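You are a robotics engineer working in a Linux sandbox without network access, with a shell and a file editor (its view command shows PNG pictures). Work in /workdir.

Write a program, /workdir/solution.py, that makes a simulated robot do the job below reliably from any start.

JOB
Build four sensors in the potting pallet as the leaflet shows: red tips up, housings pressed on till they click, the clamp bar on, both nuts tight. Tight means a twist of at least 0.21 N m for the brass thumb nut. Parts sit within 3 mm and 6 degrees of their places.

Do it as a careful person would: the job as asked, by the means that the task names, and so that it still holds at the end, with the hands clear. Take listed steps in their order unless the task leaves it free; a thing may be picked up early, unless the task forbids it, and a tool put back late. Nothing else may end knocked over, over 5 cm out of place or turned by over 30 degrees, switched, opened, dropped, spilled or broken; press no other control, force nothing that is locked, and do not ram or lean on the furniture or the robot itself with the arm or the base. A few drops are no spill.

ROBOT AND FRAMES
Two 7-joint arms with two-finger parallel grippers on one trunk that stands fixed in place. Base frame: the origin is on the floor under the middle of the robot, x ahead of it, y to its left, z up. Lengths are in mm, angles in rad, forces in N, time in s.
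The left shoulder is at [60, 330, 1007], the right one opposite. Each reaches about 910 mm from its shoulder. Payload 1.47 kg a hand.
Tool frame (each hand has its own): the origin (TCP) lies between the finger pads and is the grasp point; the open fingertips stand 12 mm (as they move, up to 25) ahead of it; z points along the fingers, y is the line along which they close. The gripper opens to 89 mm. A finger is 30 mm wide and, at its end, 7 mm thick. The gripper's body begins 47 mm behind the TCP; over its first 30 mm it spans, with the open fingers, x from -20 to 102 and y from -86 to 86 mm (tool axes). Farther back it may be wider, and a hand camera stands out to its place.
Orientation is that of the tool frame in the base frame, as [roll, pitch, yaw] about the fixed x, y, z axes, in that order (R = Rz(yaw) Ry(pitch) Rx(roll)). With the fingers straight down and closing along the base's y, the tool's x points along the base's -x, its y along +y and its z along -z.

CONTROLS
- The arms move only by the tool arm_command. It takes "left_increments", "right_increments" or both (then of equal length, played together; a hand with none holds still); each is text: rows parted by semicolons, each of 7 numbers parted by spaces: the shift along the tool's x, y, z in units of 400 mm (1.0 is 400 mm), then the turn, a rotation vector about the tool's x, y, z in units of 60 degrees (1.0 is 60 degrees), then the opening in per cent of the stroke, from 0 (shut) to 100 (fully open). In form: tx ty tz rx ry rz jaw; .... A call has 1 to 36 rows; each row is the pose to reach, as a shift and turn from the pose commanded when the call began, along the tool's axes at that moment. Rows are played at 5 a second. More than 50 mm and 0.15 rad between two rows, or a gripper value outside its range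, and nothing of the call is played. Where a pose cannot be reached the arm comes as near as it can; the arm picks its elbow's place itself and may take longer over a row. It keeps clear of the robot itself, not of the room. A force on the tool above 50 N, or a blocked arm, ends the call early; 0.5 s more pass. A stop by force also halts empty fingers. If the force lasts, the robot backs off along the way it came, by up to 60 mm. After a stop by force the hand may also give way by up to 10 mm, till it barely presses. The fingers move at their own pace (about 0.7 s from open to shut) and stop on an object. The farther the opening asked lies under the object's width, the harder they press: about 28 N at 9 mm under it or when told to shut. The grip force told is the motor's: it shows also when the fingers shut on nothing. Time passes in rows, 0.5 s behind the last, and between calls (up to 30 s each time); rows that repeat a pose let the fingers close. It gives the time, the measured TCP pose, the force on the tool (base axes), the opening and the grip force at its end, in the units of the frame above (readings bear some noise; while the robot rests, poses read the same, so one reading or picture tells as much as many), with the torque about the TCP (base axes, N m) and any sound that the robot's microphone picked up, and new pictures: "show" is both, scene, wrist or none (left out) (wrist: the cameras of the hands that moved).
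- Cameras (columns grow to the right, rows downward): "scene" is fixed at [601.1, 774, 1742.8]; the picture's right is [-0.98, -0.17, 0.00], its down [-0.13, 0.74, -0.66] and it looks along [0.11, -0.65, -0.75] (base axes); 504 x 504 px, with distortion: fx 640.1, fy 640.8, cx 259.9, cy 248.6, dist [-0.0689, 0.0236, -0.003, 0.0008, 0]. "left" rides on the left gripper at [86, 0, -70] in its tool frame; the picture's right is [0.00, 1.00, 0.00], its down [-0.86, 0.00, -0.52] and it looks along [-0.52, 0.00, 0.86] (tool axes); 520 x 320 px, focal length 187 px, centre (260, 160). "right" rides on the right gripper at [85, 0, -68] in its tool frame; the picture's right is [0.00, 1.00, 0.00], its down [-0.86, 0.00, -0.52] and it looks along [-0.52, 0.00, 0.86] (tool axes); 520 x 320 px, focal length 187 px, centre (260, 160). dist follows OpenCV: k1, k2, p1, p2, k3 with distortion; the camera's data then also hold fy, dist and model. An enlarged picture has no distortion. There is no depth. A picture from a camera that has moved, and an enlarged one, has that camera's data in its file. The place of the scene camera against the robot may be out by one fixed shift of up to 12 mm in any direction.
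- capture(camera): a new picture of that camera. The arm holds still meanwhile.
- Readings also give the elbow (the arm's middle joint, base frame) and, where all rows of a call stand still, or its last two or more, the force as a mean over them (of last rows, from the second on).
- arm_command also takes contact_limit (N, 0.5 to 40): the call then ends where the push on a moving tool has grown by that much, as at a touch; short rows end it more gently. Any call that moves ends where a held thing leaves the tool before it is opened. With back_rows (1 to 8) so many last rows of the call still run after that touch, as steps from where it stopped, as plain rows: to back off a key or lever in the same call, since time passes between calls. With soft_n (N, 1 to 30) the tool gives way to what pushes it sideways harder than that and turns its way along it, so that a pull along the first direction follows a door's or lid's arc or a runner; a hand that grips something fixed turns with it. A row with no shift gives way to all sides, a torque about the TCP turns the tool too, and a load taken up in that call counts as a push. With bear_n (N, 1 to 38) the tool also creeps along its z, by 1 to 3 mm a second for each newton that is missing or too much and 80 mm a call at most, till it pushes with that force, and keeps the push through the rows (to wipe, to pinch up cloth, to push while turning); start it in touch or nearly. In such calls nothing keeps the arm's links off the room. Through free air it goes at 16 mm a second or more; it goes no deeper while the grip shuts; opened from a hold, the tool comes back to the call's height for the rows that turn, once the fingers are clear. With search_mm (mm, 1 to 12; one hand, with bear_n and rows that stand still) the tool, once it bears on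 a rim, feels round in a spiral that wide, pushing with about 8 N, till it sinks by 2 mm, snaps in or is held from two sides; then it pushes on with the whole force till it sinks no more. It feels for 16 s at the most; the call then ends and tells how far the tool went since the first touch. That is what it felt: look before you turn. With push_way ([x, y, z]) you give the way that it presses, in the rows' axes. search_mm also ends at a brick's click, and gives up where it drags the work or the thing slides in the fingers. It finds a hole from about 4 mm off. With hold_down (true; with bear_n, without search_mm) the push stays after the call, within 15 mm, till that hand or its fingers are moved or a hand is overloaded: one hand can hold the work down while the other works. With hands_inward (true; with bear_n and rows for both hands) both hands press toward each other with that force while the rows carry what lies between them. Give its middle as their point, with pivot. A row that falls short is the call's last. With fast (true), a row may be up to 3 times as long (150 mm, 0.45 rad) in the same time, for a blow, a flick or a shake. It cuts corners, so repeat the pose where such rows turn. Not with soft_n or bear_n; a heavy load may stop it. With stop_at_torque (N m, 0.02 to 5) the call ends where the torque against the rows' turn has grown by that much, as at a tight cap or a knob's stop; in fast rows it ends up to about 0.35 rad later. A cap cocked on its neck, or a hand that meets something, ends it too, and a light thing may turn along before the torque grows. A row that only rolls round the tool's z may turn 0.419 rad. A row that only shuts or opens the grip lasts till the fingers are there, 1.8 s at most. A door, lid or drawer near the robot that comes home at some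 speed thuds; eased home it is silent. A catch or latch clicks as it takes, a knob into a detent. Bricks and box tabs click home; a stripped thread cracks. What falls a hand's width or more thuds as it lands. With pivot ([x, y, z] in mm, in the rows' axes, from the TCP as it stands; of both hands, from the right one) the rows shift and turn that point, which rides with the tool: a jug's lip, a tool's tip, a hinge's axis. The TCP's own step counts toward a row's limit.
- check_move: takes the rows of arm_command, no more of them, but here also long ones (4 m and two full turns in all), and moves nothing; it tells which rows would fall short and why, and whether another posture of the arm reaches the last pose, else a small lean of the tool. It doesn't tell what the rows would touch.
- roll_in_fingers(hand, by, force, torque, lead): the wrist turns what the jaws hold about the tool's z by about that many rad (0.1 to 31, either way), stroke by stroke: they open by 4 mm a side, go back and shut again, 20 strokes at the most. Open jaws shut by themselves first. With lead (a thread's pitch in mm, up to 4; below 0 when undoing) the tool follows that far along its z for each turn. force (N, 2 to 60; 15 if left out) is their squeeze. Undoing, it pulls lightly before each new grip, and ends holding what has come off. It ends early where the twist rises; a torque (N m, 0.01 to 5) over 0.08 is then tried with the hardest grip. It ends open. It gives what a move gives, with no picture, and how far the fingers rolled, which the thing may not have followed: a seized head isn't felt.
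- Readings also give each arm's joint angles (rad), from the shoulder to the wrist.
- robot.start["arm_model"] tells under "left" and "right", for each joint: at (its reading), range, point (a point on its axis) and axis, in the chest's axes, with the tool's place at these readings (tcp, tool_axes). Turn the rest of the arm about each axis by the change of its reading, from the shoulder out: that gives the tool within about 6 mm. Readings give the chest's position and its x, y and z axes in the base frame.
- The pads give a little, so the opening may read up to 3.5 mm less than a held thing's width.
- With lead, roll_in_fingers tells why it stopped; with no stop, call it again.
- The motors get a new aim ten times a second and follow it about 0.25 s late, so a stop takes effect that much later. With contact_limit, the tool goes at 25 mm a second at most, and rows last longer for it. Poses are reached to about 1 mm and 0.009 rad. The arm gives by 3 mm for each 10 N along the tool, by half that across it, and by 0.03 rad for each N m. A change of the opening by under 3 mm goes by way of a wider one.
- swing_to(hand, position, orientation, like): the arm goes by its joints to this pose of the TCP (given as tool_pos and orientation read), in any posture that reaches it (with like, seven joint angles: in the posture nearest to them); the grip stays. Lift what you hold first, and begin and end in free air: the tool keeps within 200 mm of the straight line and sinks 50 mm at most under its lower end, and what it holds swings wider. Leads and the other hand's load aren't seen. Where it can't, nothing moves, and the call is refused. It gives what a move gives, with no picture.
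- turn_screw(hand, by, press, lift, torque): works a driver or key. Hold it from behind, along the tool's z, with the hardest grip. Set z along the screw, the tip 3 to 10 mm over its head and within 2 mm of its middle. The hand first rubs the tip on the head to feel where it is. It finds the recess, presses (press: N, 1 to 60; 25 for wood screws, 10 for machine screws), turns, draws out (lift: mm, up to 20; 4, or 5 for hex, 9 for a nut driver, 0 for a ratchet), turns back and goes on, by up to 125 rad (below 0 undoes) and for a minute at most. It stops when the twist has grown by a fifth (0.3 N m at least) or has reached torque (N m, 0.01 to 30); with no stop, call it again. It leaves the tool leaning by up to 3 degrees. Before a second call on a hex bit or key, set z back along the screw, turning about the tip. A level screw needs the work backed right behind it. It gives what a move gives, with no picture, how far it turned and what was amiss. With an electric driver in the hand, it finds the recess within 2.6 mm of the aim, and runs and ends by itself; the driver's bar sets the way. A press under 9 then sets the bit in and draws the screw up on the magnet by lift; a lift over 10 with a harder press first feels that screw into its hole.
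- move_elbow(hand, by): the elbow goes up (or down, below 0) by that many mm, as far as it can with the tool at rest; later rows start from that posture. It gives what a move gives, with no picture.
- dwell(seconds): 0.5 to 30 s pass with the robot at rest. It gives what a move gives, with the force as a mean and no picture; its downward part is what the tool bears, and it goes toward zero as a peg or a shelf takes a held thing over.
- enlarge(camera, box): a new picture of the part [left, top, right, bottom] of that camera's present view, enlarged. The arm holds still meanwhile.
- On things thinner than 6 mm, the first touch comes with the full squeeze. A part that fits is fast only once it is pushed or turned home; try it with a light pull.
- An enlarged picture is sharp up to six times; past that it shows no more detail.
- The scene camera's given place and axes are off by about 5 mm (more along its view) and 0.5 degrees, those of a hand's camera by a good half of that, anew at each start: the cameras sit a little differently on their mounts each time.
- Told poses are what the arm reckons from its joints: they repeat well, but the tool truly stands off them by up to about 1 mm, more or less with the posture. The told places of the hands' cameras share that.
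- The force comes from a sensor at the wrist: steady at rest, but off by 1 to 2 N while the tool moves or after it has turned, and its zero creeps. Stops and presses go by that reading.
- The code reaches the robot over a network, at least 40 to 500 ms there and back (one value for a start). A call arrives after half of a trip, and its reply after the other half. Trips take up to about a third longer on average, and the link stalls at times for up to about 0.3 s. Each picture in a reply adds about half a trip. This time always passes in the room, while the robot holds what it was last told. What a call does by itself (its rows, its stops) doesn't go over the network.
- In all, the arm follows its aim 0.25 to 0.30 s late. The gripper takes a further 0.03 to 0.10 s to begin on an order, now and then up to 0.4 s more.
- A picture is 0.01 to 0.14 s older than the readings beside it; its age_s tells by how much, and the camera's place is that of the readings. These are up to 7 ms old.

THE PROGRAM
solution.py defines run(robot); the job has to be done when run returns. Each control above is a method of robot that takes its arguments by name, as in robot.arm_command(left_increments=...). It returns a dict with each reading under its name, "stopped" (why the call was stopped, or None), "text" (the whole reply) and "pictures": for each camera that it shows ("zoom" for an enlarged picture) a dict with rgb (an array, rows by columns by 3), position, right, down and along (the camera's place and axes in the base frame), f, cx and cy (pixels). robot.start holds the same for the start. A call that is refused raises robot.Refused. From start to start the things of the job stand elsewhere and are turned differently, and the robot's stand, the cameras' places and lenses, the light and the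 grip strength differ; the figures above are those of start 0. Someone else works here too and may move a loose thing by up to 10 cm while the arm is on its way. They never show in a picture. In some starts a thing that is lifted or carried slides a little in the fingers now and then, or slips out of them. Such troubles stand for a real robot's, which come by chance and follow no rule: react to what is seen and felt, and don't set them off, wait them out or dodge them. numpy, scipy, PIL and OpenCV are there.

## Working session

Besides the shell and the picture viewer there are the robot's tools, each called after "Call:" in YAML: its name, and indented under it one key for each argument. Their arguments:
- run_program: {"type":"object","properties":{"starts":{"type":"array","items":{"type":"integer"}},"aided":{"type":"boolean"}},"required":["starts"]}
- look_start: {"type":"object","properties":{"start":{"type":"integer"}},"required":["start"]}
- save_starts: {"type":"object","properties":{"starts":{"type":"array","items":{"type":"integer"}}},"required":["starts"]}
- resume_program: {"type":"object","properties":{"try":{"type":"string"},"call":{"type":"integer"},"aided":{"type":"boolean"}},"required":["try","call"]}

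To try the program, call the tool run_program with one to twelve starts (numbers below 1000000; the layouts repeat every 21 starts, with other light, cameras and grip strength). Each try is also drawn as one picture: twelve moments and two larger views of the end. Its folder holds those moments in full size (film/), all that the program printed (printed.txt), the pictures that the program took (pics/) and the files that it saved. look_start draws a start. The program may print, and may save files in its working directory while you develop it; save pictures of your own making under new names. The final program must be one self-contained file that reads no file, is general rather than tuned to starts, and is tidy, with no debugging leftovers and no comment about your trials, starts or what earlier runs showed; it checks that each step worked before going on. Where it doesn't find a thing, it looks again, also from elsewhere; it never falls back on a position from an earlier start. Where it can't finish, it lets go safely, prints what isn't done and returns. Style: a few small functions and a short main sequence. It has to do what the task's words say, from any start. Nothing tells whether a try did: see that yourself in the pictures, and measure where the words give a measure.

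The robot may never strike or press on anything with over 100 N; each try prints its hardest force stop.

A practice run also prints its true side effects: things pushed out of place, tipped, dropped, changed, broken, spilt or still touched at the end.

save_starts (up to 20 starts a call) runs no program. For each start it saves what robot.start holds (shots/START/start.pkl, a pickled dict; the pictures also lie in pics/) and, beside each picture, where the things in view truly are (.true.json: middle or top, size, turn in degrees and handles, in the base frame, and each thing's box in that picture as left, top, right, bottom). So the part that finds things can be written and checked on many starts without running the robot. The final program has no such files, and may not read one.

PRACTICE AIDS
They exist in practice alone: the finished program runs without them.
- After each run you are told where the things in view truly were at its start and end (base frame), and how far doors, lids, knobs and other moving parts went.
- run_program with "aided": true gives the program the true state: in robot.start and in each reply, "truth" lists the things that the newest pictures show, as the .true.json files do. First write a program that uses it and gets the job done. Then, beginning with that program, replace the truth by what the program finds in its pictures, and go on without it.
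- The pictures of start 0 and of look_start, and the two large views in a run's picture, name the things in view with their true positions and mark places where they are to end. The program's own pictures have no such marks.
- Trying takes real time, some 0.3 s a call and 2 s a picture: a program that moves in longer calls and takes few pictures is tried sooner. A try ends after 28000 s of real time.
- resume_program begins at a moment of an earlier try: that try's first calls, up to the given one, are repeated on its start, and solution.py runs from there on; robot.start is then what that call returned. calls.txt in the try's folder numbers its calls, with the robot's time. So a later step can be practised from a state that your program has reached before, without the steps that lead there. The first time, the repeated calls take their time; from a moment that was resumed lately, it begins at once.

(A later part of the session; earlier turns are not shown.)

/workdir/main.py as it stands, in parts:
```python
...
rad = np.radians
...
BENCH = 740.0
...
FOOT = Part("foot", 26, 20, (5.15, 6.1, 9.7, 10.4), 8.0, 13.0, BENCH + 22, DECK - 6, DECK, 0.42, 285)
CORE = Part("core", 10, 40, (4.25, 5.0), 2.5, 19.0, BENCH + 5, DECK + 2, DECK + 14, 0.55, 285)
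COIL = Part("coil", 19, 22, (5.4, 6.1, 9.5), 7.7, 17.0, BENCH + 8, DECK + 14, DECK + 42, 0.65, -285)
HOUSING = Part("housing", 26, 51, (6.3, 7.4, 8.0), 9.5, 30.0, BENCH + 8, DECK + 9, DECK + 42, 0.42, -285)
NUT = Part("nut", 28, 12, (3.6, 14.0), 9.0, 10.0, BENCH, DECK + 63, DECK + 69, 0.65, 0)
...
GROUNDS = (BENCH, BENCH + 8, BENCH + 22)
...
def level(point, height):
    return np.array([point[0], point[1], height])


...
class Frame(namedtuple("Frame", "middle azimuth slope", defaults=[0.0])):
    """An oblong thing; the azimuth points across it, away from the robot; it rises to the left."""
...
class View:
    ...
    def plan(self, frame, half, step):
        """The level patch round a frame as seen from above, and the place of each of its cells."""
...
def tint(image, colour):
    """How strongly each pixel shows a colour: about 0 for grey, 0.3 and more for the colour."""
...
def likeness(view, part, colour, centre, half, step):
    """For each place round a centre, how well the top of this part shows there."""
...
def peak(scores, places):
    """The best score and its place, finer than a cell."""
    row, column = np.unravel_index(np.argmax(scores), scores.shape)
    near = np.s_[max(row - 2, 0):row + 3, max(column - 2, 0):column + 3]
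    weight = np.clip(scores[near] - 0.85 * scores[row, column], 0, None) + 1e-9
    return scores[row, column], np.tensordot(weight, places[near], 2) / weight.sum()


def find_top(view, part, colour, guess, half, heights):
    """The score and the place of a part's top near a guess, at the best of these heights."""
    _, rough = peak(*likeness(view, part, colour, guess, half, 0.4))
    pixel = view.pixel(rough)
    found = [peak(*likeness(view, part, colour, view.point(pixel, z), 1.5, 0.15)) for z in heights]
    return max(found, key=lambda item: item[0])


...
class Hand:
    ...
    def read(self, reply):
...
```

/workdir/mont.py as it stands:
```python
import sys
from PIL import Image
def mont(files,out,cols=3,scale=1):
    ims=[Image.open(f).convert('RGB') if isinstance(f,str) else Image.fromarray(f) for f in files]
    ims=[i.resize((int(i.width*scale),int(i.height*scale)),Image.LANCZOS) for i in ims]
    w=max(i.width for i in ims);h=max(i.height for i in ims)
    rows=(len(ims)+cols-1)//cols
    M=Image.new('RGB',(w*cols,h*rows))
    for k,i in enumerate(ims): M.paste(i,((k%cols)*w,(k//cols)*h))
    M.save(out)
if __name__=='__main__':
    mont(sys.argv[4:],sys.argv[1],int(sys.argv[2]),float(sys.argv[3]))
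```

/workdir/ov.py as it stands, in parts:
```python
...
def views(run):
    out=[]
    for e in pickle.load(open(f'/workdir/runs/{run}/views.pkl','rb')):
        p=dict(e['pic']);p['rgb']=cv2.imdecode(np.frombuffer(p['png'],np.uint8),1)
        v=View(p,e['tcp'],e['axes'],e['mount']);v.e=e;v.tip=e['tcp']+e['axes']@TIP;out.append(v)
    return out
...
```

```bash
cd /workdir && sed -n 760,1064p main.py
```

```text
        hand.travel(eye - axes @ (CAMERA_AT - TIP), axes)
        views.append(hand.look(centre + [15, 0, 0], 1.9))
    parts = [item for item in loose_parts(views, centre) if not station.is_built_in(item.top)]
    note("survey", area, *[f"{i.part.name[:3]}{i.colour[0]}:{i.score:.2f}@{i.top[0]:.0f},{i.top[1]:.0f},{i.top[2] - i.part.height:.0f}" for i in parts])
    return parts


def find_loose(station, part, colour):
    """The likeliest loose part of a kind, and the things that lie round it."""
    for _ in range(2):
        for area in sorted(AREAS, key=lambda area: abs(area[1] - part.home)):
            if area not in station.seen:
                station.seen[area] = survey(station, area)
            parts = station.seen[area]
            ranked = [(item.score - 0.15 * sum(np.linalg.norm(item.top - miss) < 5 for miss in station.misses), index)
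                      for index, item in enumerate(parts) if (item.part, item.colour) == (part, colour)]
            if ranked and max(ranked)[0] > 0.55:
                return parts.pop(max(ranked)[1]), parts
        station.seen.clear()
    raise Trouble(f"no loose {colour} {part.name} was found")


def clearest_azimuth(hand, part, top, obstacles):
    tip, bearing = top - UP * part.depth, hand.bearing(top)

    def merit(azimuth):
        room = clearance(tip, leaning(azimuth), part.width + PLAY, obstacles)
        return min(room, 5) - 4 * abs(azimuth - bearing) - 50 * (not hand.reaches(tip, leaning(azimuth)))

    return max(bearing + rad(np.arange(-50, 51, 5)), key=merit)


def pick(hand, part, colour, guess, azimuth):
    """Takes a standing part after a close look at it; tells whether the hand has it."""
    hand.travel(level(guess, CLEAR), leaning(azimuth))
    hand.jaw = part.width + 22
    hand.move(level(guess, max(guess[2] + 35, CLEAR - 40)), contact_limit=8)
    score, top = find_top(hand.look(guess, 5), part, colour, guess, 14, [guess[2]])
    note("pick", part.name, colour, score, top, top - guess, np.degrees(azimuth - hand.bearing(guess)))
    if score > 0.25:
        hand.jaw = part.width + PLAY
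        hand.move(level(top, hand.aim[2]))
        hand.move(top - UP * part.depth, step=5, contact_limit=6)
        if hand.tip[2] < top[2] - 0.5 * part.depth:
            hand.set_jaw(0)
            note("gripped", hand.opening, hand.tip - top, hand.force, hand.squeeze)
            if hand.holds(part):
                hand.source = hand.aim, hand.aim_axes
                hand.move(hand.aim + UP * 24, step=6)
                hand.rise()
                return hand.holds(part)
            hand.set_jaw(max(part.width, hand.opening) + PLAY)
    hand.rise()
    return False


def fetch(station, part, colour, hand=None):
    """Finds a loose part and takes it; gives the hand that holds it."""
    for _ in range(6):
        item, others = find_loose(station, part, colour)
        taker = station.only(hand) if hand else station.hand_for(item.top)
        obstacles = [station.outline()] + [edges(other.part, other.top) for other in others]
        azimuth = clearest_azimuth(taker, part, item.top, np.vstack(obstacles))
        if pick(taker, part, colour, item.top, azimuth):
            return taker
        note("MISSED")
        station.misses.append(item.top)
        station.seen.clear()
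    raise Trouble(f"a {colour} {part.name} could not be picked up")


def put_back(hand):
    """Sets what the hand holds down where it came from."""
    if hand.jaw == 0 and hand.opening > 5:
        tip, axes = hand.source
        hand.travel(level(tip, CLEAR), axes)
        hand.move(tip - UP, step=4, contact_limit=4)
        hand.release()


def hover(station, hand, part, colour, along, azimuth):
    """Centres the held part over a place on the pallet; gives how far its top is over the tip, or None."""
    station.track_pallet(hand, along, azimuth)
    place, height = station.pallet.at(along), part.entry + part.height - part.depth + 14
    hand.move(level(place, CLEAR))
    hand.move(level(place, height), step=15)
    if not hand.holds(part):
        return None
    top = hand.tip + UP * part.depth
    score, seen = find_top(hand.look(top, 5), part, colour, top, 12, top[2] + np.arange(-12, 9.1))
    note("in hand", part.name, score, seen - top, hand.opening)
    if score < 0.25:
        return None
    hand.move(level(place - (seen - top), height))
    return seen[2] - hand.tip[2]


def click(hand):
    """Presses a housing on, harder by degrees, till it is heard to snap."""
    for _ in range(4):
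        if not hand.snapped:
            hand.move(hand.aim - UP * 3, step=1.5)
            note("harder", hand.tip[2], hand.force, hand.snapped)
    return hand.snapped


def lower(hand, part, depth):
    """Lowers the held part till it bears, stirring where it catches on a rim; tells whether it is home."""
    height, hand.snapped = part.seat + part.height - depth, False
    for radius in (0, 2.0, 2.5):
        if radius:
            note("JAM", hand.tip[2] - height)
            hand.move(level(hand.aim, hand.tip[2]), step=5)
            stir([hand], 4, radius, 24)
        hand.move(level(hand.aim, height - 10), step=2, contact_limit=6)
        note("lowered", hand.tip[2] - height, hand.force, hand.snapped)
        if not hand.holds(part):
            break
        if hand.tip[2] < height + 2.3 and (part is not HOUSING or click(hand)):
            return True
    return hand.snapped


def insert(station, hand, part, colour, along):
    """Sets the held part into its nest and lets go; tells whether it went home."""
    top = level(station.pallet.at(along), part.seat + part.height)
    azimuth = clearest_azimuth(hand, part, top, station.uprights(along))
    for swerve in rad([0, 4, -4]):
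        depth = hover(station, hand, part, colour, along, azimuth + swerve)
        if depth is None:
            break
        if lower(hand, part, depth):
            hand.release()
            return True
        hand.move(level(hand.aim, part.entry + part.height), step=4)
        hand.rise()
    put_back(hand)
    return False


def stands_at(station, hand, part, colour, along):
    """Whether a part's top shows at its place on the pallet, seen from above or else aslant."""
    for back in (0, 50):
        top = level(station.pallet.at(along), part.seat + part.height)
        if back:
            station.track_pallet(hand, along)
            hand.move(level(station.pallet.at(along) - heading(hand.bearing(top)) * back, CLEAR))
        score, seen = find_top(hand.look(top, 5), part, colour, top, 4, [top[2]])
        note("seen", part.name, score, seen - top)
        if score > 0.25:
            return True
    return False


def build_in(station, part, along):
    colour = {FOOT: "grey", CORE: "red"}.get(part) or station.colours[along]
    for _ in range(4):
        hand = fetch(station, part, colour)
        if insert(station, hand, part, colour, along) and stands_at(station, hand, part, colour, along):
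            station.built.append((part, along))
            return
        note("AGAIN")
        station.seen.clear()
    raise Trouble(f"the {part.name} did not go in")


# ---------------------------------------------------------------- the nuts

def turn(hand, stud, angle, **options):
    """Sets the jaw, then turns the hand about a stud, following its thread."""
    count = int(abs(angle) / 0.145) + 1
    angles = angle * np.array([*np.arange(count + 1) / count, 1.0])
    return play({hand: [(stud + turned(UP * a) @ (hand.aim - stud) + UP * a * PITCH / (2 * np.pi),
                         turned(UP * a) @ hand.aim_axes) for a in angles]}, **options)


def twist(hand, stud):
    """The torque about the stud that opposes tightening, in N m."""
    return (hand.torque + np.cross((hand.tcp - stud) / 1000, hand.force))[2]


def start_nut(station, hand, along):
    """Sets a nut on a stud and gives it its first turn."""
    for _ in range(4):
        fetch(station, NUT, "brass", hand)
        for swerve in rad([25, 35, 15]):
            stud = station.pallet.at(along)
            depth = hover(station, hand, NUT, "brass", along, hand.bearing(stud) + swerve)
            if depth is None:
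                break
            if lower(hand, NUT, depth):
                hand.move(hand.aim - UP * 2)
                turn(hand, station.pallet.at(along), -rad(65))
                hand.release()
                return
            hand.rise()
        put_back(hand)
        station.seen.clear()
    raise Trouble("a nut did not go onto its stud")


def reach_nut(station, hand, along):
    """Puts the open fingers round a nut, as upright as the arm's reach allows; gives the room to turn."""
    station.track_pallet(hand, along)
    stud = level(station.pallet.at(along), BAR_ON + 2)
    for lean, half in rad([(20, 60), (25, 50), (32, 40), (45, 30)]):
        poses = [(stud - heading(azimuth) * 4.7 / np.tan(lean), leaning(azimuth, lean))
                 for azimuth in hand.bearing(stud) + np.array([half, -half])]
        if all(hand.reaches(tip + UP * 10, axes) for tip, axes in poses):
            hand.jaw = NUT.width + 10
            hand.move(level(poses[0][0], CLEAR - 20), poses[0][1])
            if hand.move(poses[0][0], step=5, contact_limit=8):
                return 2 * half
    raise Trouble("the fingers could not get round a nut")


def run_down(hand, stud, stroke):
    """Turns a nut down stroke by stroke; tells whether it came to bear."""
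    start = hand.aim, hand.aim_axes
    for _ in range(int(8 * 2 * np.pi / stroke)):
        hand.jaw = 0
        free = turn(hand, stud, -stroke, stop_at_torque=0.18)
        note("stroke", free, hand.opening, hand.tip - hand.aim, hand.force, twist(hand, stud))
        held, hand.jaw = hand.holds(NUT), NUT.width + 10
        turn(hand, stud, Rotation.from_matrix(start[1] @ hand.aim_axes.T).as_rotvec()[2])
        if not (free and held):
            hand.move(*start)
            return held
    return False


def wring(hand, stud):
    """Turns a nut on in small steps till it is tight; gives the greatest twist that it bore at rest."""
    turn(hand, stud, -rad(20))
    zero, twists = twist(hand, stud), [0.0]
    hand.set_jaw(0)
    while len(twists) < 26 and max(twists) < TIGHT + 0.08:
        turn(hand, stud, -rad(1.5))
        twists.append(twist(hand, stud) - zero)
    note("wring", zero, np.array(twists), hand.opening, hand.squeeze)
    hand.set_jaw(NUT.width + 10)
    return max(twists)


def fit_nut(station, along):
    hand = station.hand_for([0, along])
    for _ in range(3):
        start_nut(station, hand, along)
        if stands_at(station, hand, NUT, "brass", along):
            stroke = reach_nut(station, hand, along)
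            run_down(hand, station.pallet.at(along), stroke)
            hand.rise()
            return
        station.seen.clear()
    raise Trouble("a nut did not stay on its stud")


def tighten_nut(station, along):
    hand, best = station.hand_for([0, along]), 0.0
    for _ in range(4):
        stroke = reach_nut(station, hand, along)
        if run_down(hand, station.pallet.at(along), stroke):
            best = max(best, wring(hand, station.pallet.at(along)))
        hand.rise()
        if best > TIGHT + 0.06:
            break
    print(f"nut tightened to {best:.2f} N m")
    if best < TIGHT:
        raise Trouble(f"a nut bore only {best:.2f} N m")


# ---------------------------------------------------------------- the job

def set_up(station):
    for hand in station.hands:
        hand.swing(PARK * [1, hand.side, 1], leaning(0.0, rad(30)))
    for hand in station.hands:
        station.pallet = calibrate(hand)
    for hand in station.hands:
        if len(station.colours) < len(NESTS):
            station.see_pallet(hand.look_from(station.pallet.middle, station.pallet.azimuth, rad(30), 270, 2.2))
            hand.park()
    if len(station.colours) < len(NESTS):
        raise Trouble("the colours of the nests could not be read")


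def run(robot):
    station = Station(robot)
    steps = [("finding the pallet", set_up)]
    steps += [(f"{part.name} {NESTS.index(along) + 1}", build_in, part, along)
              for part in (FOOT, CORE, COIL, HOUSING) for along in sorted(NESTS, reverse=part.home < 0)]
    steps += [("clamp bar", fit_bar)]
    steps += [(f"{verb} nut {number}", step, along) for verb, step in (("fitting", fit_nut), ("tightening", tighten_nut))
              for number, along in enumerate(STUDS, 1)]
    try:
        while steps:
            note("STEP", steps[0][0])
            steps[0][1](station, *steps[0][2:])
            steps.pop(0)
        print("Done.")
    except (Trouble, robot.Refused) as trouble:
        print(f"Stopped: {trouble}. Not done: {', '.join(step[0] for step in steps)}.")
    for hand in station.hands:
        put_back(hand)
        hand.park()
```

```bash
cd /workdir && cat dev.py rv.py ov.py t11.py t12.py; ls runs | tail -20; nproc
```

```text
# ---- development overlay
import pickle as _pk, sys as _sys, traceback as _tb, re as _re
np.set_printoptions(precision=2, suppress=True, linewidth=250, legacy="1.25")
_CALLS = []
_LOG, _VIEWS, _ST = [], [], {"clock": 0, "calls": 0}
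def note(*words):
    _LOG.append(f"[{_ST['calls']} t{_ST['clock']:.0f} v{len(_VIEWS)-1}] " + " ".join(f"{w:.2f}" if isinstance(w, (float, np.floating)) else str(w) for w in words))
_look = Hand.look
def _logged_look(self, point, zoom):
    v = _look(self, point, zoom)
    p = {k: v.picture[k] for k in ("f", "cx", "cy")}
    p["png"] = cv2.imencode(".png", v.picture["rgb"], [cv2.IMWRITE_PNG_COMPRESSION, 1])[1].tobytes()
    _VIEWS.append(dict(pic=p, tcp=v.tcp, axes=v.axes, mount=self.mount.copy(), hand=self.name, point=np.array(point), by=_sys._getframe(1).f_code.co_name, opening=self.opening, truth=_ST.get("truth")))
    return v
Hand.look = _logged_look
class _Spy:
    def __init__(self, robot): self._r = robot; self.start = robot.start; self.Refused = robot.Refused
    def __getattr__(self, name):
        f = getattr(self._r, name)
        def g(**kw):
            r = f(**kw); _ST["truth"] = r.get("truth"); _ST["calls"] += 1; _ST["clock"] = r.get("clock", _ST["clock"])
            if name != "enlarge":
                _CALLS.append(dict(n=_ST["calls"], name=name, by=[_sys._getframe(k).f_code.co_name for k in (2, 3)], **{k: r.get(k) for k in r if k.startswith(("left_", "right_", "clock"))}))
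                for l in r["text"].split("\n"):
                    if not _re.match(r"(clock|chest|(left|right)(_| joints allow))", l) and "changed by as much" not in l and l.strip(): note("  >>", name, l[:330])
            return r
        return g
_run = run
def run(robot):
    try:
        (globals().get("trial") or _run)(_Spy(robot))
    except Exception:
        _LOG.append(_tb.format_exc()); print(_LOG[-1][-400:])
    open("log.txt", "w").write("\n".join(_LOG) + "\n")
    _pk.dump(_CALLS, open("calls.pkl", "wb"))
    _pk.dump(_VIEWS, open("views.pkl", "wb"))
def resumed(robot, mounts=None):
    robot.start["pictures"] = {n: dict(f=187.3, cx=260.0, cy=160.0) for n in ("left", "right")}
    st = Station(robot)
    for h, m in zip(st.hands, mounts or ()): h.mount = np.array(m); h.jaw = h.opening
    return st
def revived(robot, run):
    """Station for a resumed try, from the figures in its log."""
    st = resumed(robot, run["mounts"]); st.pallet = Frame(np.array([*run["pallet"][:2], DECK]), rad(run["pallet"][2]))
    st.colours = dict(zip(NESTS, ("yellow", "blue", "blue", "yellow")))
    return st
"""python3 rv.py RUN -> prints a RUN dict for dev.revived"""
import sys,re
L=open(f'/workdir/runs/{sys.argv[1]}/log.txt').read()
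m=[[float(x) for x in re.findall(r'-?\d+\.\d*',l.split('] [')[1])[:6]] for l in L.split('\n') if 'calibrated' in l]
p=[l for l in L.split('\n') if '] pallet ' in l][-1]; n=[float(x) for x in re.findall(r'-?\d+\.\d*',p.split('pallet')[1])]
print('RUN =',dict(mounts=m,pallet=[n[0],n[1],n[3]]))
import pickle,numpy as np,cv2,glob,sys
from mont import mont
import main
from main import *
np.set_printoptions(precision=2,suppress=True,linewidth=200,legacy='1.25')
def views(run):
    out=[]
    for e in pickle.load(open(f'/workdir/runs/{run}/views.pkl','rb')):
        p=dict(e['pic']);p['rgb']=cv2.imdecode(np.frombuffer(p['png'],np.uint8),1)
        v=View(p,e['tcp'],e['axes'],e['mount']);v.e=e;v.tip=e['tcp']+e['axes']@TIP;out.append(v)
    return out
if __name__=='__main__':
    V=views(sys.argv[1]);mont([V[int(i)].picture['rgb'] for i in sys.argv[4:]],'/tmp/m.png',int(sys.argv[2]),float(sys.argv[3]))
def profile(v,c,rmax=15):
    r=np.arange(1,rmax,0.1);a=np.linspace(0,2*np.pi,120,endpoint=False)
    P=c+np.stack([r[:,None]*np.cos(a),r[:,None]*np.sin(a),0*r[:,None]*a],-1)
    im=cv2.remap(v.picture['rgb'].astype(np.float32),(v.pixel(P)-.5).astype(np.float32),None,cv2.INTER_LINEAR)
    g=np.linalg.norm(np.gradient(np.log(im+20),axis=0),axis=-1);g=(g/(g+0.05)).mean(1)
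    return [(round(r[i],1),round(float(g[i]),2)) for i in range(2,len(r)-2) if g[i]==g[i-2:i+3].max() and g[i]>0.3]
def drop(st, part, colour, spot, lean, height, dev=0):
    h = fetch(st, part, colour)
    if spot is None: spot = h.aim + [0, 0, 0]
    spot = level(spot, height)
    h.travel(level(spot, CLEAR), leaning(h.bearing(spot), rad(45)))
    h.move(level(spot, CLEAR), leaning(h.bearing(spot) + rad(dev), rad(lean)))
    h.move(spot)
    note("NOTE drop", part.name, h.tip - spot, h.joints)
    h.set_jaw(60); h.rise()
    h.face(leaning(h.bearing(spot), rad(30)))

def trial(robot):
    st = Station(robot); set_up(st)
    rng = np.random.default_rng(int(abs(st.pallet.middle[0] * 1000)) % 1000)
    r = lambda a: rng.uniform(-a, a)
    drop(st, FOOT, "grey", [600 + r(20), 110 + r(20)], -35, 800, -60)
    drop(st, FOOT, "grey", None, 20, 875)
    drop(st, CORE, "red", [590 + r(20), 40 + r(20)], 10, 850)
    drop(st, COIL, "blue", [610 + r(20), -40 + r(20)], -35, 800, 60)
    drop(st, HOUSING, "yellow", [600 + r(20), -110 + r(20)], 10, 850)
    drop(st, COIL, "yellow", None, 20, 875)
    drop(st, NUT, "brass", [600 + r(20), r(60)], 5, 875)
    st.seen.clear()
    things = []
    for area in AREAS + ((820, 0),):
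        survey(st, area)
        for t in _ST["truth"]:
            if t.get("tilt", 0) > 5 and not any(t["centre"] == u["centre"] for u in things): things.append(t)
    for t in things:
        print(t["name"], t["centre"], t["tilt"], t["yaw"], t["foot_top_z"])
        p = np.array(t["centre"]); h = st.hand_for(p)
        h.travel(level(p, CLEAR), leaning(h.bearing(p))); h.set_jaw(89)
        h.look(p, 4)
    st.park()
RUN = {'mounts': [[-2.91, 2.51, -1.31, 0.14, -0.1, 0.2], [2.25, -1.39, 2.32, -0.06, 0.01, -0.13]], 'pallet': [754.28, 6.05, 4.84]}
def trial(robot):
    st = revived(robot, RUN)
    for p in ([579.5, 3.9, 754.], [608, 113, 754.]):
        p = np.array(p)
        for h in st.hands:
            st.only(h); h.travel(level(p, CLEAR), leaning(h.bearing(p))); h.set_jaw(50)
            for back, z in ((0, 835), (40, 835)):
                h.move(level(p - heading(h.bearing(p)) * back, z)); h.look(p, 5)
    st.park()
018_start3
019_start3
020_start9
021_start10
021_start6
021_start7
021_start8
021_start9
022_start7
023_start11
023_start12
023_start13
023_start14
023_start15
023_start16
023_start19
024_start1
024_start12
024_start4
025_start4
2
```

```bash
cd /workdir && for r in 023_start13 023_start14; do echo == $r; grep -v ">>" runs/$r/log.txt | tail -22 | cut -c1-220; done; python3 - <<'E'
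from ov import *
for r in ('024_start1','024_start4','024_start12','023_start14','023_start13'):
    V=views(r); print(r,len(V),[(i,v.e['by'][:3],*v.e['point'][:2].round().astype(int)) for i,v in enumerate(V)][-16:])
E
```

```text
== 023_start13
[510 t1044 v94] stroke True 28.20 [-0.16  0.37  0.34] [ 1.2  0.2 -0.4] -0.04
[512 t1053 v94] stroke True 28.20 [-0.4   0.66 -0.06] [ 0.1  1.1 -0.1] 0.03
[514 t1062 v94] stroke True 28.20 [-0.47  0.57  0.14] [0.8 1.7 0.1] 0.01
[516 t1071 v94] stroke True 28.20 [-0.57  0.5  -0.05] [ 0.4  0.5 -0.5] 0.01
[518 t1080 v94] stroke True 28.20 [-0.55  0.69 -0.04] [1.5 1.1 0. ] -0.03
[520 t1089 v94] stroke True 28.20 [-0.55  0.43 -0.05] [ 1.2  1.2 -0.4] -0.01
[522 t1098 v94] stroke True 28.20 [-0.48  0.76  0.06] [ 3.   1.5 -0.6] -0.05
[524 t1107 v94] stroke True 28.20 [-0.56  0.86 -0.44] [-0.9  1.9 -0.3] -0.01
[526 t1116 v94] stroke True 28.20 [-0.53  0.74 -0.05] [-1.9  2.6  0. ] 0.03
[528 t1126 v94] stroke True 28.20 [-0.6   1.04  0.07] [-1.8  2.8  0.7] -0.00
[530 t1134 v94] stroke True 28.20 [-0.48  0.88 -0.34] [-0.5  2.7  0.4] 0.03
[532 t1143 v94] stroke False 26.90 [0. 0. 0.] [0.6 0.9 0.3] -0.26
[535 t1150 v94] STEP fitting nut 2
[540 t1160 v95] pick nut yellow 0.56 [581.48  15.23 752.  ] [ 1.55  0.06 -0.  ] 0.00
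[543 t1168 v95] gripped 28.20 [  0.19  -0.36 -10.11] [0.  0.1 0.3] 27.10
[547 t1175 v96] pallet 4 [749.19  12.82 760.  ] 6.77 0.05
[557 t1193 v98] survey (610, 0)
[562 t1208 v100] survey (680, 285) foog:0.76@617,259,740 foog:0.75@617,303,740 foog:0.75@618,215,740 foog:0.75@617,348,740
[568 t1225 v102] survey (680, -285)
[574 t1242 v104] survey (610, 0)
[579 t1257 v106] survey (680, 285) foog:0.76@617,259,740 foog:0.76@617,303,740 foog:0.75@617,215,740 foog:0.75@616,348,740
[585 t1273 v108] survey (680, -285)
== 023_start14
[136 t226 v25] STEP foot 2
[139 t230 v26] pick foot grey 0.47 [665.7  321.51 782.  ] [-0.27  0.09  0.  ] 0.00
[142 t237 v26] gripped 25.60 [ -0.09  -0.72 -12.89] [-0.1 -0.3  0.5] 27.80
[147 t244 v27] pallet 8 [707.99  -3.91 760.  ] -5.52 0.07
[150 t248 v28] in hand foot 0.63 [-0.21 -0.21  0.  ] 25.60
[152 t254 v28] lowered 0.01 [ 0.7 -2.4  0.2] False
[156 t258 v29] seen foot 0.38 [-0.38 -1.52 -0.  ]
[156 t258 v29] STEP foot 1
[160 t264 v30] pick foot grey 0.41 [699.3  240.05 782.  ] [0.55 0.24 0.  ] 0.00
[163 t271 v30] gripped 26.00 [  0.04  -0.68 -13.19] [-0.1 -0.2  0.2] 28.30
[165 t275 v30] MISSED
[170 t280 v32] survey (680, 285) corr:1.16@646,219,745 corr:1.11@595,340,745 corr:1.11@629,259,745 corr:1.11@612,300,745
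[175 t293 v34] survey (610, 0) nuty:1.09@597,-25,740 nuty:1.04@590,64,740
[181 t308 v36] survey (680, -285) houy:1.34@718,-225,748 houy:1.29@717,-354,748 houb:1.26@718,-268,748 houb:1.19@718,-311,748 coiy:1.10@659,-311,748 coib:1.08@661,-223,748 coiy:1.07@660,-267,748 coib:1.03@659,-354,748 fo
[185 t323 v37] pick foot grey 0.14 [ 780.95 -196.79  760.  ] [ 2.69  2.97 -0.  ] 10.00
[186 t325 v37] MISSED
[193 t333 v39] survey (680, 285) corr:1.15@646,218,745 corr:1.10@629,259,745 corr:1.09@612,300,745 corr:1.06@595,340,745
[198 t347 v41] survey (610, 0) nuty:1.10@597,-25,740 nuty:1.07@591,64,740
[204 t362 v43] survey (680, -285) houy:1.30@718,-226,748 houy:1.29@717,-354,748 houb:1.25@718,-269,748 houb:1.09@718,-311,748 coiy:1.09@660,-311,748 coib:1.09@661,-224,748 coiy:1.05@660,-268,748 coib:1.04@660,-355,748 fo
[210 t378 v45] survey (680, 285) corr:1.11@646,218,745 corr:1.09@612,300,745 corr:1.08@595,340,745 corr:1.07@629,259,745
[215 t393 v47] survey (610, 0) nuty:1.09@597,-25,740 nuty:1.08@590,65,740
[221 t407 v49] survey (680, -285) houy:1.33@718,-225,748 houy:1.31@717,-354,748 houb:1.25@718,-268,748 houb:1.18@718,-310,748 coiy:1.10@660,-311,748 coib:1.08@661,-224,748 coiy:1.06@660,-267,748 coib:1.02@660,-355,748 fo
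024_start1 38 [(22, 'pic', 607, -258), (23, 'sur', 625, 0), (24, 'sur', 625, 0), (25, 'pic', 641, 136), (26, 'sur', 695, 285), (27, 'sur', 695, 285), (28, 'sur', 625, 0), (29, 'sur', 625, 0), (30, 'sur', 695, -285), (31, 'sur', 695, -285), (32, 'sur', 835, 0), (33, 'sur', 835, 0), (34, 'tri', 609, 104), (35, 'tri', 627, 184), (36, 'tri', 620, -67), (37, 'tri', 791, -174)]
024_start4 37 [(21, 'pic', 761, -240), (22, 'pic', 706, -286), (23, 'sur', 625, 0), (24, 'sur', 625, 0), (25, 'pic', 636, 23), (26, 'sur', 695, 285), (27, 'sur', 695, 285), (28, 'sur', 625, 0), (29, 'sur', 625, 0), (30, 'sur', 695, -285), (31, 'sur', 695, -285), (32, 'sur', 835, 0), (33, 'sur', 835, 0), (34, 'tri', 562, 44), (35, 'tri', 704, -50), (36, 'tri', 372, -1403)]
024_start12 37 [(21, 'pic', 630, -336), (22, 'pic', 576, -289), (23, 'sur', 625, 0), (24, 'sur', 625, 0), (25, 'pic', 576, -55), (26, 'sur', 695, 285), (27, 'sur', 695, 285), (28, 'sur', 625, 0), (29, 'sur', 625, 0), (30, 'sur', 695, -285), (31, 'sur', 695, -285), (32, 'sur', 835, 0), (33, 'sur', 835, 0), (34, 'tri', 609, -47), (35, 'tri', 605, 12), (36, 'tri', 595, 111)]
023_start14 50 [(34, 'sur', 625, 0), (35, 'sur', 695, -285), (36, 'sur', 695, -285), (37, 'pic', 778, -200), (38, 'sur', 695, 285), (39, 'sur', 695, 285), (40, 'sur', 625, 0), (41, 'sur', 625, 0), (42, 'sur', 695, -285), (43, 'sur', 695, -285), (44, 'sur', 695, 285), (45, 'sur', 695, 285), (46, 'sur', 625, 0), (47, 'sur', 625, 0), (48, 'sur', 695, -285), (49, 'sur', 695, -285)]
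023_start13 109 [(93, 'sta', 737, 119), (94, 'tra', 750, 12), (95, 'pic', 580, 15), (96, 'tra', 749, 12), (97, 'sur', 625, 0), (98, 'sur', 625, 0), (99, 'sur', 695, 285), (100, 'sur', 695, 285), (101, 'sur', 695, -285), (102, 'sur', 695, -285), (103, 'sur', 625, 0), (104, 'sur', 625, 0), (105, 'sur', 695, 285), (106, 'sur', 695, 285), (107, 'sur', 695, -285), (108, 'sur', 695, -285)]
```

```bash
cd /workdir && python3 - <<'E'
from ov import *
ims=[]
V=views('024_start1'); ims+=[V[i].picture['rgb'] for i in (26,28,30)]
V=views('023_start14'); ims+=[V[i].picture['rgb'] for i in (31,)]
V=views('023_start13'); ims+=[V[i].picture['rgb'] for i in (97,)]
V=views('024_start12'); ims+=[V[i].picture['rgb'] for i in (28,)]
print(ims[0].shape)
mont(ims,'/tmp/m.png',2,0.9)
E
```

```text
(320, 520, 3)
```

View /tmp/m.png

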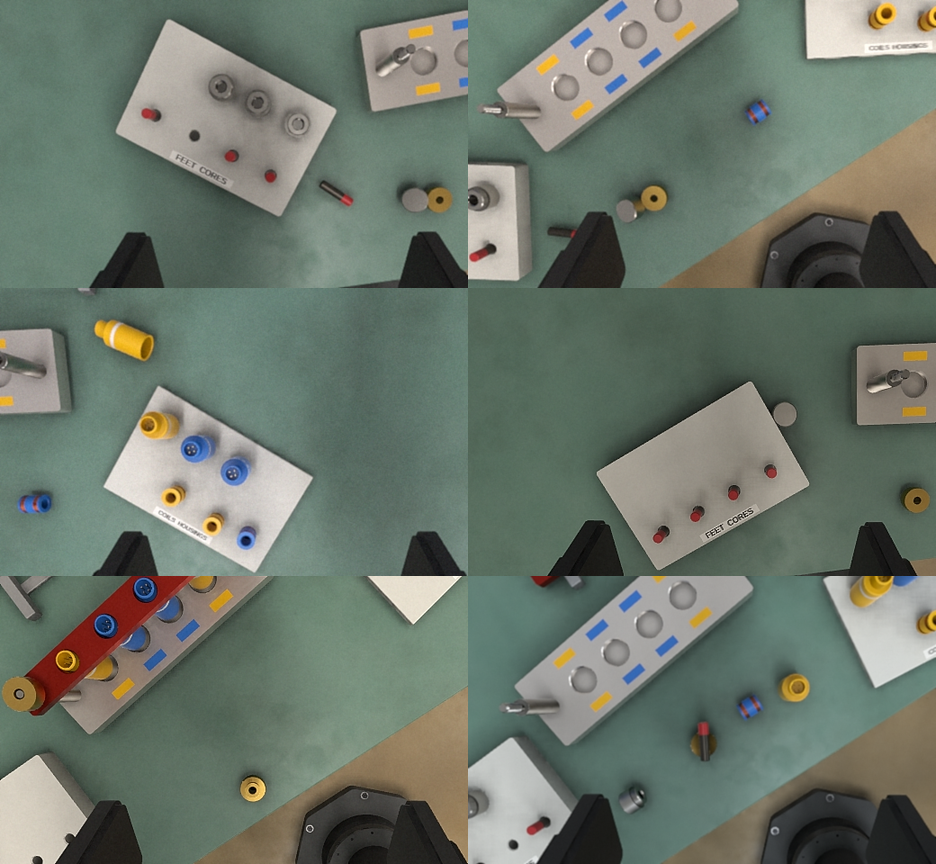

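```bash
cd /workdir && cp main.py main_v5.py
cat > f1.py <<'E'
from ov import *
import time
SIDES = {FOOT: ((-10, 4, 13), (4, 10, 10.2)), CORE: ((8, 20, 5), (-20, 8, 5)), NUT: ((-3, 7, 13.6), (-7, -3, 8)),
         COIL: ((-4, 4, 9.5), (-8, 8, 9.5), (-11, 11, 9.5)), HOUSING: ((-25.5, 13.5, 13), (13.5, 25.5, 8))}
def edge_field(image):
    smooth = cv2.GaussianBlur(np.log(image + 20), (0, 0), 1.0)
    gy, gx = (np.nan_to_num(g) for g in np.gradient(smooth, axis=(0, 1)))
    cosine, sine = (gx * gx - gy * gy).mean(-1), (2 * gx * gy).mean(-1)
    slope = np.hypot(cosine, sine) ** 0.5 + 1e-6
    weight = 1 / (slope * (slope + 0.04))
    return cosine*weight, sine*weight
def coloured(image, part, colour):
    if colour == "grey":
        return (np.max([tint(image, c) for c in ("yellow", "blue", "red")], axis=0) < 0.16).astype(np.float32)
    return (tint(image, colour) > (0.08 if part is CORE else 0.16)).astype(np.float32)
def side_likeness(view, part, colour, frame, half, step):
    margin = round(29 / step)
    image, places = view.plan(frame, (half + margin * step,) * 2, step)
    up, out = np.mgrid[-margin:margin + 1, -margin:margin + 1] * step
    line = lambda off: np.exp(-0.5 * (off / step) ** 2)
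    sides = np.max([line(abs(out) - r) * (low < up) * (up < high) for low, high, r in SIDES[part]], axis=0)
    ends = np.max([(line(up - low) + line(up - high)) * (abs(out) < r) for low, high, r in SIDES[part]], axis=0)
    low, high, r = SIDES[part][0]
    face = (low + 1 < up) * (up < high - 1) * (abs(out) < r - 2)
    share = cv2.filter2D(coloured(image, part, colour), -1, face / face.sum())
    fit = cv2.filter2D(edge_field(image)[0], -1, (sides - ends) / (sides + ends).sum())
    inner = np.s_[margin:-margin, margin:-margin]
    return (fit * np.clip(4 * share - 2, 0, 1))[inner], places[inner]
UPT = FOOT._replace(rings=(12.6,))
def cands(vs, part, colour, centre, half, step, n=5, da=15):
    found=[]
    for g in GROUNDS:
        jobs=[(a,[side_likeness(v,part,colour,Frame(level(centre,g+part.width/2),rad(a)),half,step) for v in vs]) for a in range(0,360,da)]
        if part is FOOT: jobs.append(('inv',[likeness(v,UPT,colour,level(centre,g+20),half,step*0.6) for v in vs]))
        for a,maps in jobs:
            s=np.min([cv2.dilate(m,np.ones((3,3))) for m,_ in maps],axis=0) if len(vs)>1 else maps[0][0]
            for k in range(n):
                sc,p=peak(s,maps[0][1]); found.append((sc,p,a,g)); s[np.linalg.norm(maps[0][1]-p,axis=-1)<15]=0
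    out=[]
    for f in sorted(found,key=lambda f:-f[0]):
        if all(np.linalg.norm((f[1]-o[1])[:2])>15 for o in out): out.append(f)
    return out[:n]
def show(c): return ' '.join(f"{s:.2f}@{p[0]:.0f},{p[1]:.0f},{g:.0f}/{a}" for s,p,a,g in c)
if __name__=='__main__':
  for r in ('024_start1','024_start4','024_start12'):
    V=views(r); T=[]
    for v in V[26:]:
        for t in v.e['truth']:
            if t.get('tilt',0)>5 and not any(np.allclose(t['centre'],u['centre'],atol=5) for u in T): T.append(t)
    print(r,[(t['name'],np.round(t['centre']).tolist(),t['tilt'],t['yaw']) for t in T])
    for i in (26,28,30):
        for part,colour in ((FOOT,'grey'),(CORE,'red'),(COIL,'blue'),(HOUSING,'yellow')):
            t=time.time();print('  ',i,part.name,show(cands(V[i:i+2],part,colour,V[i].e['point']-[15,0,0],200,1.5,4)),round(time.time()-t,1))
E
python3 f1.py
```

```text
024_start1 [('sensor foot', [609.0, 104.0, 753.0], 158, -149.0), ('red-tipped core', [627.0, 184.0, 745.0], 90, 139.0), ('blue coil', [620.0, -67.0, 749.0], 90, 1.0), ('yellow sensor housing', [791.0, -174.0, 753.0], 90, -23.0)]
   26 foot 0.55@611,108,748/inv 0.47@748,287,762/inv 0.39@728,254,762/inv 0.38@746,88,748/inv 5.7
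   26 core 0.47@630,191,762/225 0.14@615,186,740/270 0.14@663,262,762/240 0.14@607,163,740/45 4.2
   26 coil -0.00@482,87,740/0 -0.00@540,43,740/15 -0.00@608,15,740/30 -0.00@680,5,740/45 4.2
   26 housing 0.06@615,77,740/15 0.02@607,93,748/90 0.02@623,91,762/0 0.01@609,61,740/285 4.3
   28 foot 0.50@747,38,748/inv 0.50@745,81,748/inv 0.49@748,-4,748/inv 0.40@611,109,740/inv 5.3
   28 core 0.23@630,189,740/240 0.08@613,179,762/300 0.08@636,174,762/210 0.06@616,160,748/75 4.3
   28 coil 0.32@621,-66,748/90 0.31@720,37,762/0 0.30@722,-5,762/180 0.24@785,43,740/180 4.3
   28 housing 0.21@608,86,740/75 0.11@605,70,762/255 0.03@634,-212,740/75 0.03@627,-230,740/240 4.3
   30 foot 0.30@721,-223,740/150 0.27@676,-298,740/150 0.26@699,-259,740/150 0.26@610,-211,740/330 5.3
   30 core 0.01@629,-60,740/150 0.00@609,-64,748/330 0.00@482,-483,740/0 0.00@540,-527,740/15 4.5
   30 coil 0.24@620,-78,740/255 0.22@626,-91,762/90 0.22@589,-296,762/90 0.21@661,-291,762/135 4.5
   30 housing 0.43@784,-182,762/60 0.22@701,-212,740/240 0.18@792,-161,748/75 0.11@775,-198,762/210 4.5
024_start4 [('red-tipped core', [562.0, 44.0, 745.0], 90, -108.0), ('blue coil', [704.0, -50.0, 749.0], 90, -35.0), ('sensor foot', [372.0, -1403.0, 13.0], 90, -85.0)]
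   26 foot 0.55@669,348,762/inv 0.53@673,306,762/inv 0.47@671,220,762/inv 0.28@695,367,740/inv 5.5
   26 core 0.18@624,348,762/150 0.14@628,260,762/165 0.13@627,220,762/180 0.11@597,259,748/15 4.8
   26 coil 0.00@482,87,740/0 -0.00@540,43,740/15 -0.00@608,15,740/30 0.00@680,5,740/45 4.9
   26 housing 0.12@615,119,740/45 0.08@611,103,740/285 0.07@599,119,740/150 0.01@595,100,740/225 4.2
   28 foot 0.50@746,72,740/inv 0.49@750,28,740/inv 0.44@751,-15,748/inv 0.32@716,70,740/0 5.3
   28 core 0.48@564,43,748/165 0.14@835,100,740/60 0.13@536,53,740/345 0.09@551,36,740/105 4.4
   28 coil 0.30@723,-18,762/0 0.30@720,25,762/0 0.27@704,-51,740/60 0.20@781,33,748/15 4.4
   28 housing 0.48@633,-120,748/15 0.28@618,-128,748/210 0.17@619,-111,762/105 0.15@648,-116,748/15 4.2
   30 foot 0.28@683,-288,740/0 0.28@630,-140,740/120 0.24@787,-224,740/0 0.24@690,-370,762/0 6.1
   30 core 0.04@693,-44,748/315 0.03@711,-77,762/120 0.02@718,-52,740/120 -0.00@482,-483,740/0 7.1
   30 coil 0.23@770,-283,762/15 0.23@773,-330,762/345 0.23@715,-377,740/15 0.22@697,-57,740/225 5.9
   30 housing 0.42@635,-125,748/15 0.26@765,-365,762/135 0.26@626,-139,748/285 0.25@777,-377,740/300 5.4
024_start12 [('blue coil', [609.0, -47.0, 750.0], 90, -1.0), ('red-tipped core', [605.0, 12.0, 759.0], 90, -120.0), ('sensor foot', [595.0, 111.0, 753.0], 90, 179.0)]
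   26 foot 0.44@680,289,740/inv 0.37@680,332,762/inv 0.36@686,245,762/inv 0.30@725,86,748/inv 6.8
   26 core 0.16@637,326,762/165 0.13@639,283,762/165 0.11@614,296,762/315 0.10@619,189,762/45 4.9
   26 coil 0.00@482,87,740/0 0.00@540,43,740/15 0.00@608,15,740/30 -0.00@680,5,740/45 5.0
   26 housing -0.00@482,87,740/0 -0.00@540,43,740/15 -0.00@608,15,740/30 0.00@680,5,740/45 5.4
   28 foot 0.49@726,34,748/inv 0.48@721,76,748/inv 0.46@730,-8,748/inv 0.37@735,-50,748/inv 7.4
   28 core 0.42@605,12,740/330 0.18@626,193,762/90 0.14@631,-1,748/165 0.08@619,221,762/300 6.3
   28 coil 0.30@699,31,762/180 0.29@703,-11,762/0 0.29@753,37,762/0 0.29@611,-47,762/90 6.4
   28 housing 0.21@602,-92,740/75 0.20@643,-196,762/90 0.17@642,-214,748/255 0.08@612,-104,748/345 6.4
   30 foot 0.33@652,-258,740/inv 0.28@664,-195,748/inv 0.27@664,-211,740/180 0.27@763,-93,762/inv 8.3
   30 core -0.00@482,-483,740/0 -0.00@540,-527,740/15 0.00@608,-555,740/30 -0.00@680,-565,740/45 7.1
   30 coil 0.20@637,-295,740/225 0.20@568,-332,748/285 0.19@646,-255,740/150 0.16@609,-59,740/60 5.4
   30 housing 0.33@604,-100,762/300 0.25@612,-114,762/300 0.23@645,-207,740/315 0.18@600,-84,740/315 5.6
```

```bash
cd /workdir && cat > f2.py <<'E'
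from f1 import *
ims=[]
for r,L in (('024_start1',((34,FOOT,'grey'),(35,CORE,'red'),(36,COIL,'blue'),(37,HOUSING,'yellow'))),('024_start4',((34,CORE,'red'),(35,COIL,'blue'))),('024_start12',((34,COIL,'blue'),(35,CORE,'red'),(36,FOOT,'grey')))):
    V=views(r)
    for i,part,colour in L:
        v=V[i];t=time.time();res=[]
        for g in GROUNDS:
            for a in range(0,360,10):
                s,p=peak(*side_likeness(v,part,colour,Frame(level(v.e['point'],g+part.width/2),rad(a)),14,0.6)); res.append((s,p,a,g))
        res.sort(key=lambda f:-f[0]); b=res[0]
        opp=max([x for x in res if abs((x[2]-b[2])%360-180)<30],key=lambda f:f[0]); per=max([x for x in res if abs((x[2]-b[2])%180-90)<30],key=lambda f:f[0])
        st=find_top(v,part,colour,level(v.e['point'],BENCH+part.height),14,[BENCH+part.height])[0]
        inv=find_top(v,UPT,colour,level(v.e['point'],BENCH+20),14,[BENCH+20])[0]
        print(r,i,part.name,v.e['point'],show([b,opp,per]),'stand %.2f inv %.2f'%(st,inv),round(time.time()-t,1))
        im,_=v.plan(Frame(b[1],rad(b[2])),(30,30),0.25); im=np.nan_to_num(im).astype(np.uint8).copy()
        for lo,hi,rr in SIDES[part]: cv2.rectangle(im,(int(120-rr*4),int(120+lo*4)),(int(120+rr*4),int(120+hi*4)),(255,255,255),1)
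        ims.append(im)
mont(ims,'/tmp/m.png',5,0.9)
E
python3 f2.py
```

```text
024_start1 34 foot [609. 104. 753.] 0.26@609,99,740/260 0.21@611,106,748/70 0.20@610,105,762/160 stand 0.10 inv 0.48 1.0
024_start1 35 core [627. 184. 745.] 0.52@627,185,740/230 0.00@622,166,740/30 0.12@609,183,762/320 stand 0.24 inv -0.00 1.1
024_start1 36 coil [620. -67. 749.] 0.53@620,-67,762/90 0.53@620,-67,762/270 0.09@621,-71,740/0 stand 0.04 inv 0.04 1.0
024_start1 37 housing [ 791. -174.  753.] 0.54@790,-174,748/70 0.43@786,-185,748/250 0.14@798,-187,762/340 stand 0.06 inv 0.20 1.0
024_start4 34 core [562.  44. 745.] 0.56@562,45,740/160 0.00@549,31,740/0 0.09@554,61,762/250 stand 0.25 inv 0.00 0.9
024_start4 35 coil [704. -50. 749.] 0.45@705,-50,762/50 0.45@705,-50,762/230 0.10@708,-47,740/330 stand 0.06 inv 0.09 1.0
024_start12 34 coil [609. -47. 750.] 0.54@610,-47,762/90 0.54@610,-47,762/270 0.10@611,-51,740/180 stand 0.05 inv 0.05 0.9
024_start12 35 core [605.  12. 759.] 0.55@605,9,748/330 0.00@624,10,740/130 0.10@620,15,762/260 stand 0.25 inv -0.00 0.9
024_start12 36 foot [595. 111. 753.] 0.31@594,107,740/170 0.28@598,107,740/10 0.31@599,108,740/270 stand 0.15 inv 0.17 1.0
```

View /tmp/m.png

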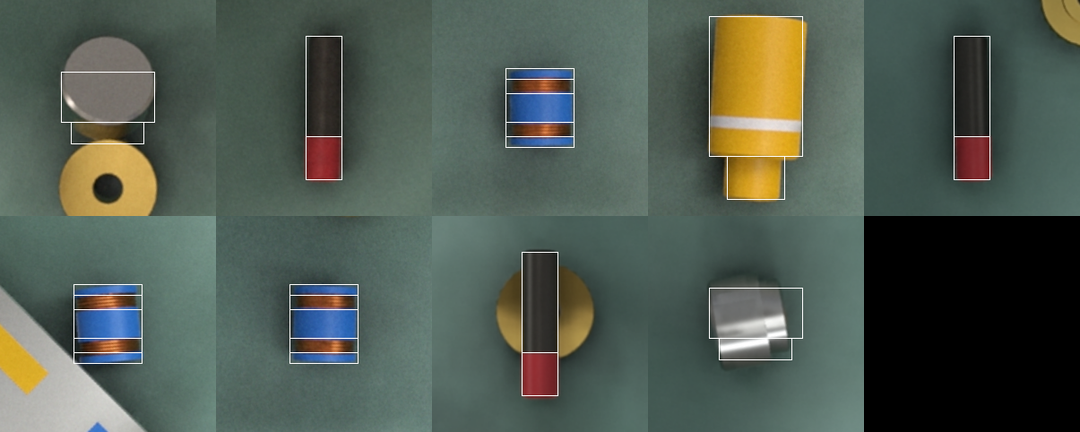

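```bash
cd /workdir && cat > f3.py <<'E'
from f1 import *
V=views('024_start12');v=V[36];print([t for t in v.e['truth'] if t.get('tilt',0)>5 and 'foot' in t['name']])
ims=[]
for v in (V[36],V[26],V[27],V[28],V[29]):
    im,_=v.plan(Frame(np.array([595,111,753.]),rad(269)),(24,24),0.15); ims.append(np.nan_to_num(im).astype(np.uint8))
im,_=V[36].plan(Frame(np.array([595,111,753.]),rad(269)),(24,24),0.6);c,s=edge_field(im)
ims.append(cv2.resize(np.dstack([np.clip(128+c*160,0,255)]*3).astype(np.uint8),ims[0].shape[:2],interpolation=0))
mont(ims,'/tmp/m.png',3,1)
E
python3 f3.py
```

```text
[{'name': 'sensor foot', 'centre': [595.0, 111.0, 753.0], 'size': [26.0, 26.0, 20.0], 'yaw': 179.0, 'tilt': 90, 'foot_top_z': [736.0, 770.0]}]
```

View /tmp/m.png

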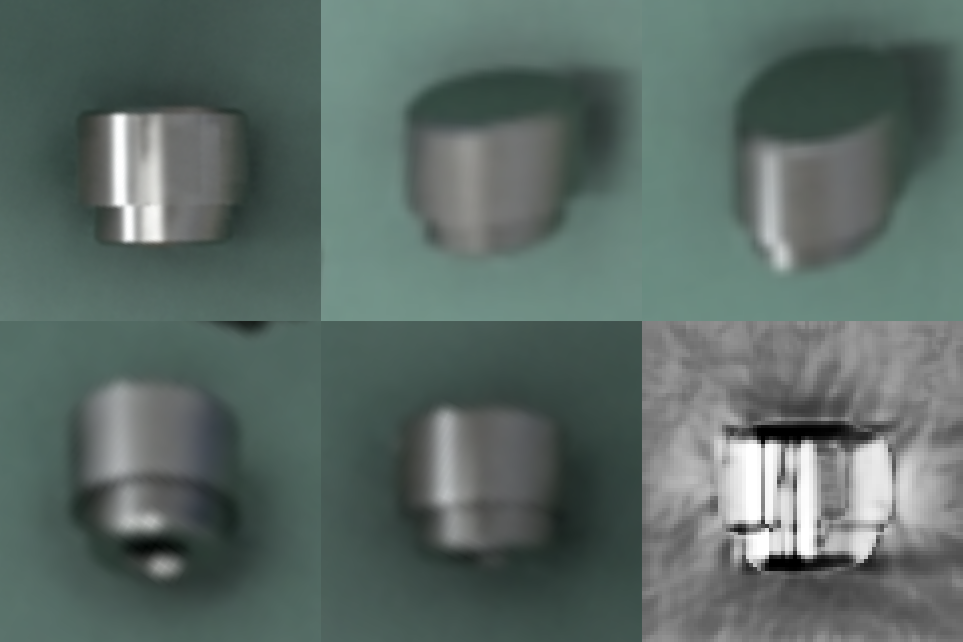

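```bash
cd /workdir && python3 - <<'E'
s=open('f1.py').read()
s=s.replace("""    fit = cv2.filter2D(edge_field(image)[0], -1, (sides - ends) / (sides + ends).sum())""",
"""    body = np.max([(abs(out) < r) * (low < up) * (up < high) for low, high, r in SIDES[part]], axis=0) * (1 - ends).clip(0)
    fit = cv2.filter2D(edge_field(image)[0], -1, (sides / sides.sum() + body / body.sum() - ends / ends.sum()) / 3)""")
open('f1.py','w').write(s)
E
python3 f2.py
```

```text
024_start1 34 foot [609. 104. 753.] 0.20@609,99,740/260 0.19@611,106,748/70 0.19@610,105,762/160 stand 0.10 inv 0.48 1.5
024_start1 35 core [627. 184. 745.] 0.46@627,185,748/230 0.00@622,166,740/30 0.07@609,183,762/320 stand 0.24 inv -0.00 1.4
024_start1 36 coil [620. -67. 749.] 0.32@620,-67,762/90 0.32@620,-67,762/270 0.13@621,-71,740/0 stand 0.04 inv 0.04 1.4
024_start1 37 housing [ 791. -174.  753.] 0.43@790,-174,748/70 0.33@786,-185,748/250 0.05@799,-188,762/340 stand 0.06 inv 0.20 1.4
024_start4 34 core [562.  44. 745.] 0.49@563,45,748/160 0.00@549,31,740/0 0.06@554,61,762/250 stand 0.25 inv 0.00 1.5
024_start4 35 coil [704. -50. 749.] 0.27@705,-49,762/60 0.27@705,-49,762/240 0.12@708,-47,740/330 stand 0.06 inv 0.09 1.4
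024_start12 34 coil [609. -47. 750.] 0.33@610,-47,762/270 0.33@610,-47,762/90 0.14@611,-51,740/0 stand 0.05 inv 0.05 1.5
024_start12 35 core [605.  12. 759.] 0.48@605,9,762/330 0.00@624,10,740/130 0.10@620,15,762/260 stand 0.25 inv -0.00 1.4
024_start12 36 foot [595. 111. 753.] 0.33@598,108,740/270 0.28@597,108,740/90 0.18@594,107,740/170 stand 0.15 inv 0.17 1.6
```

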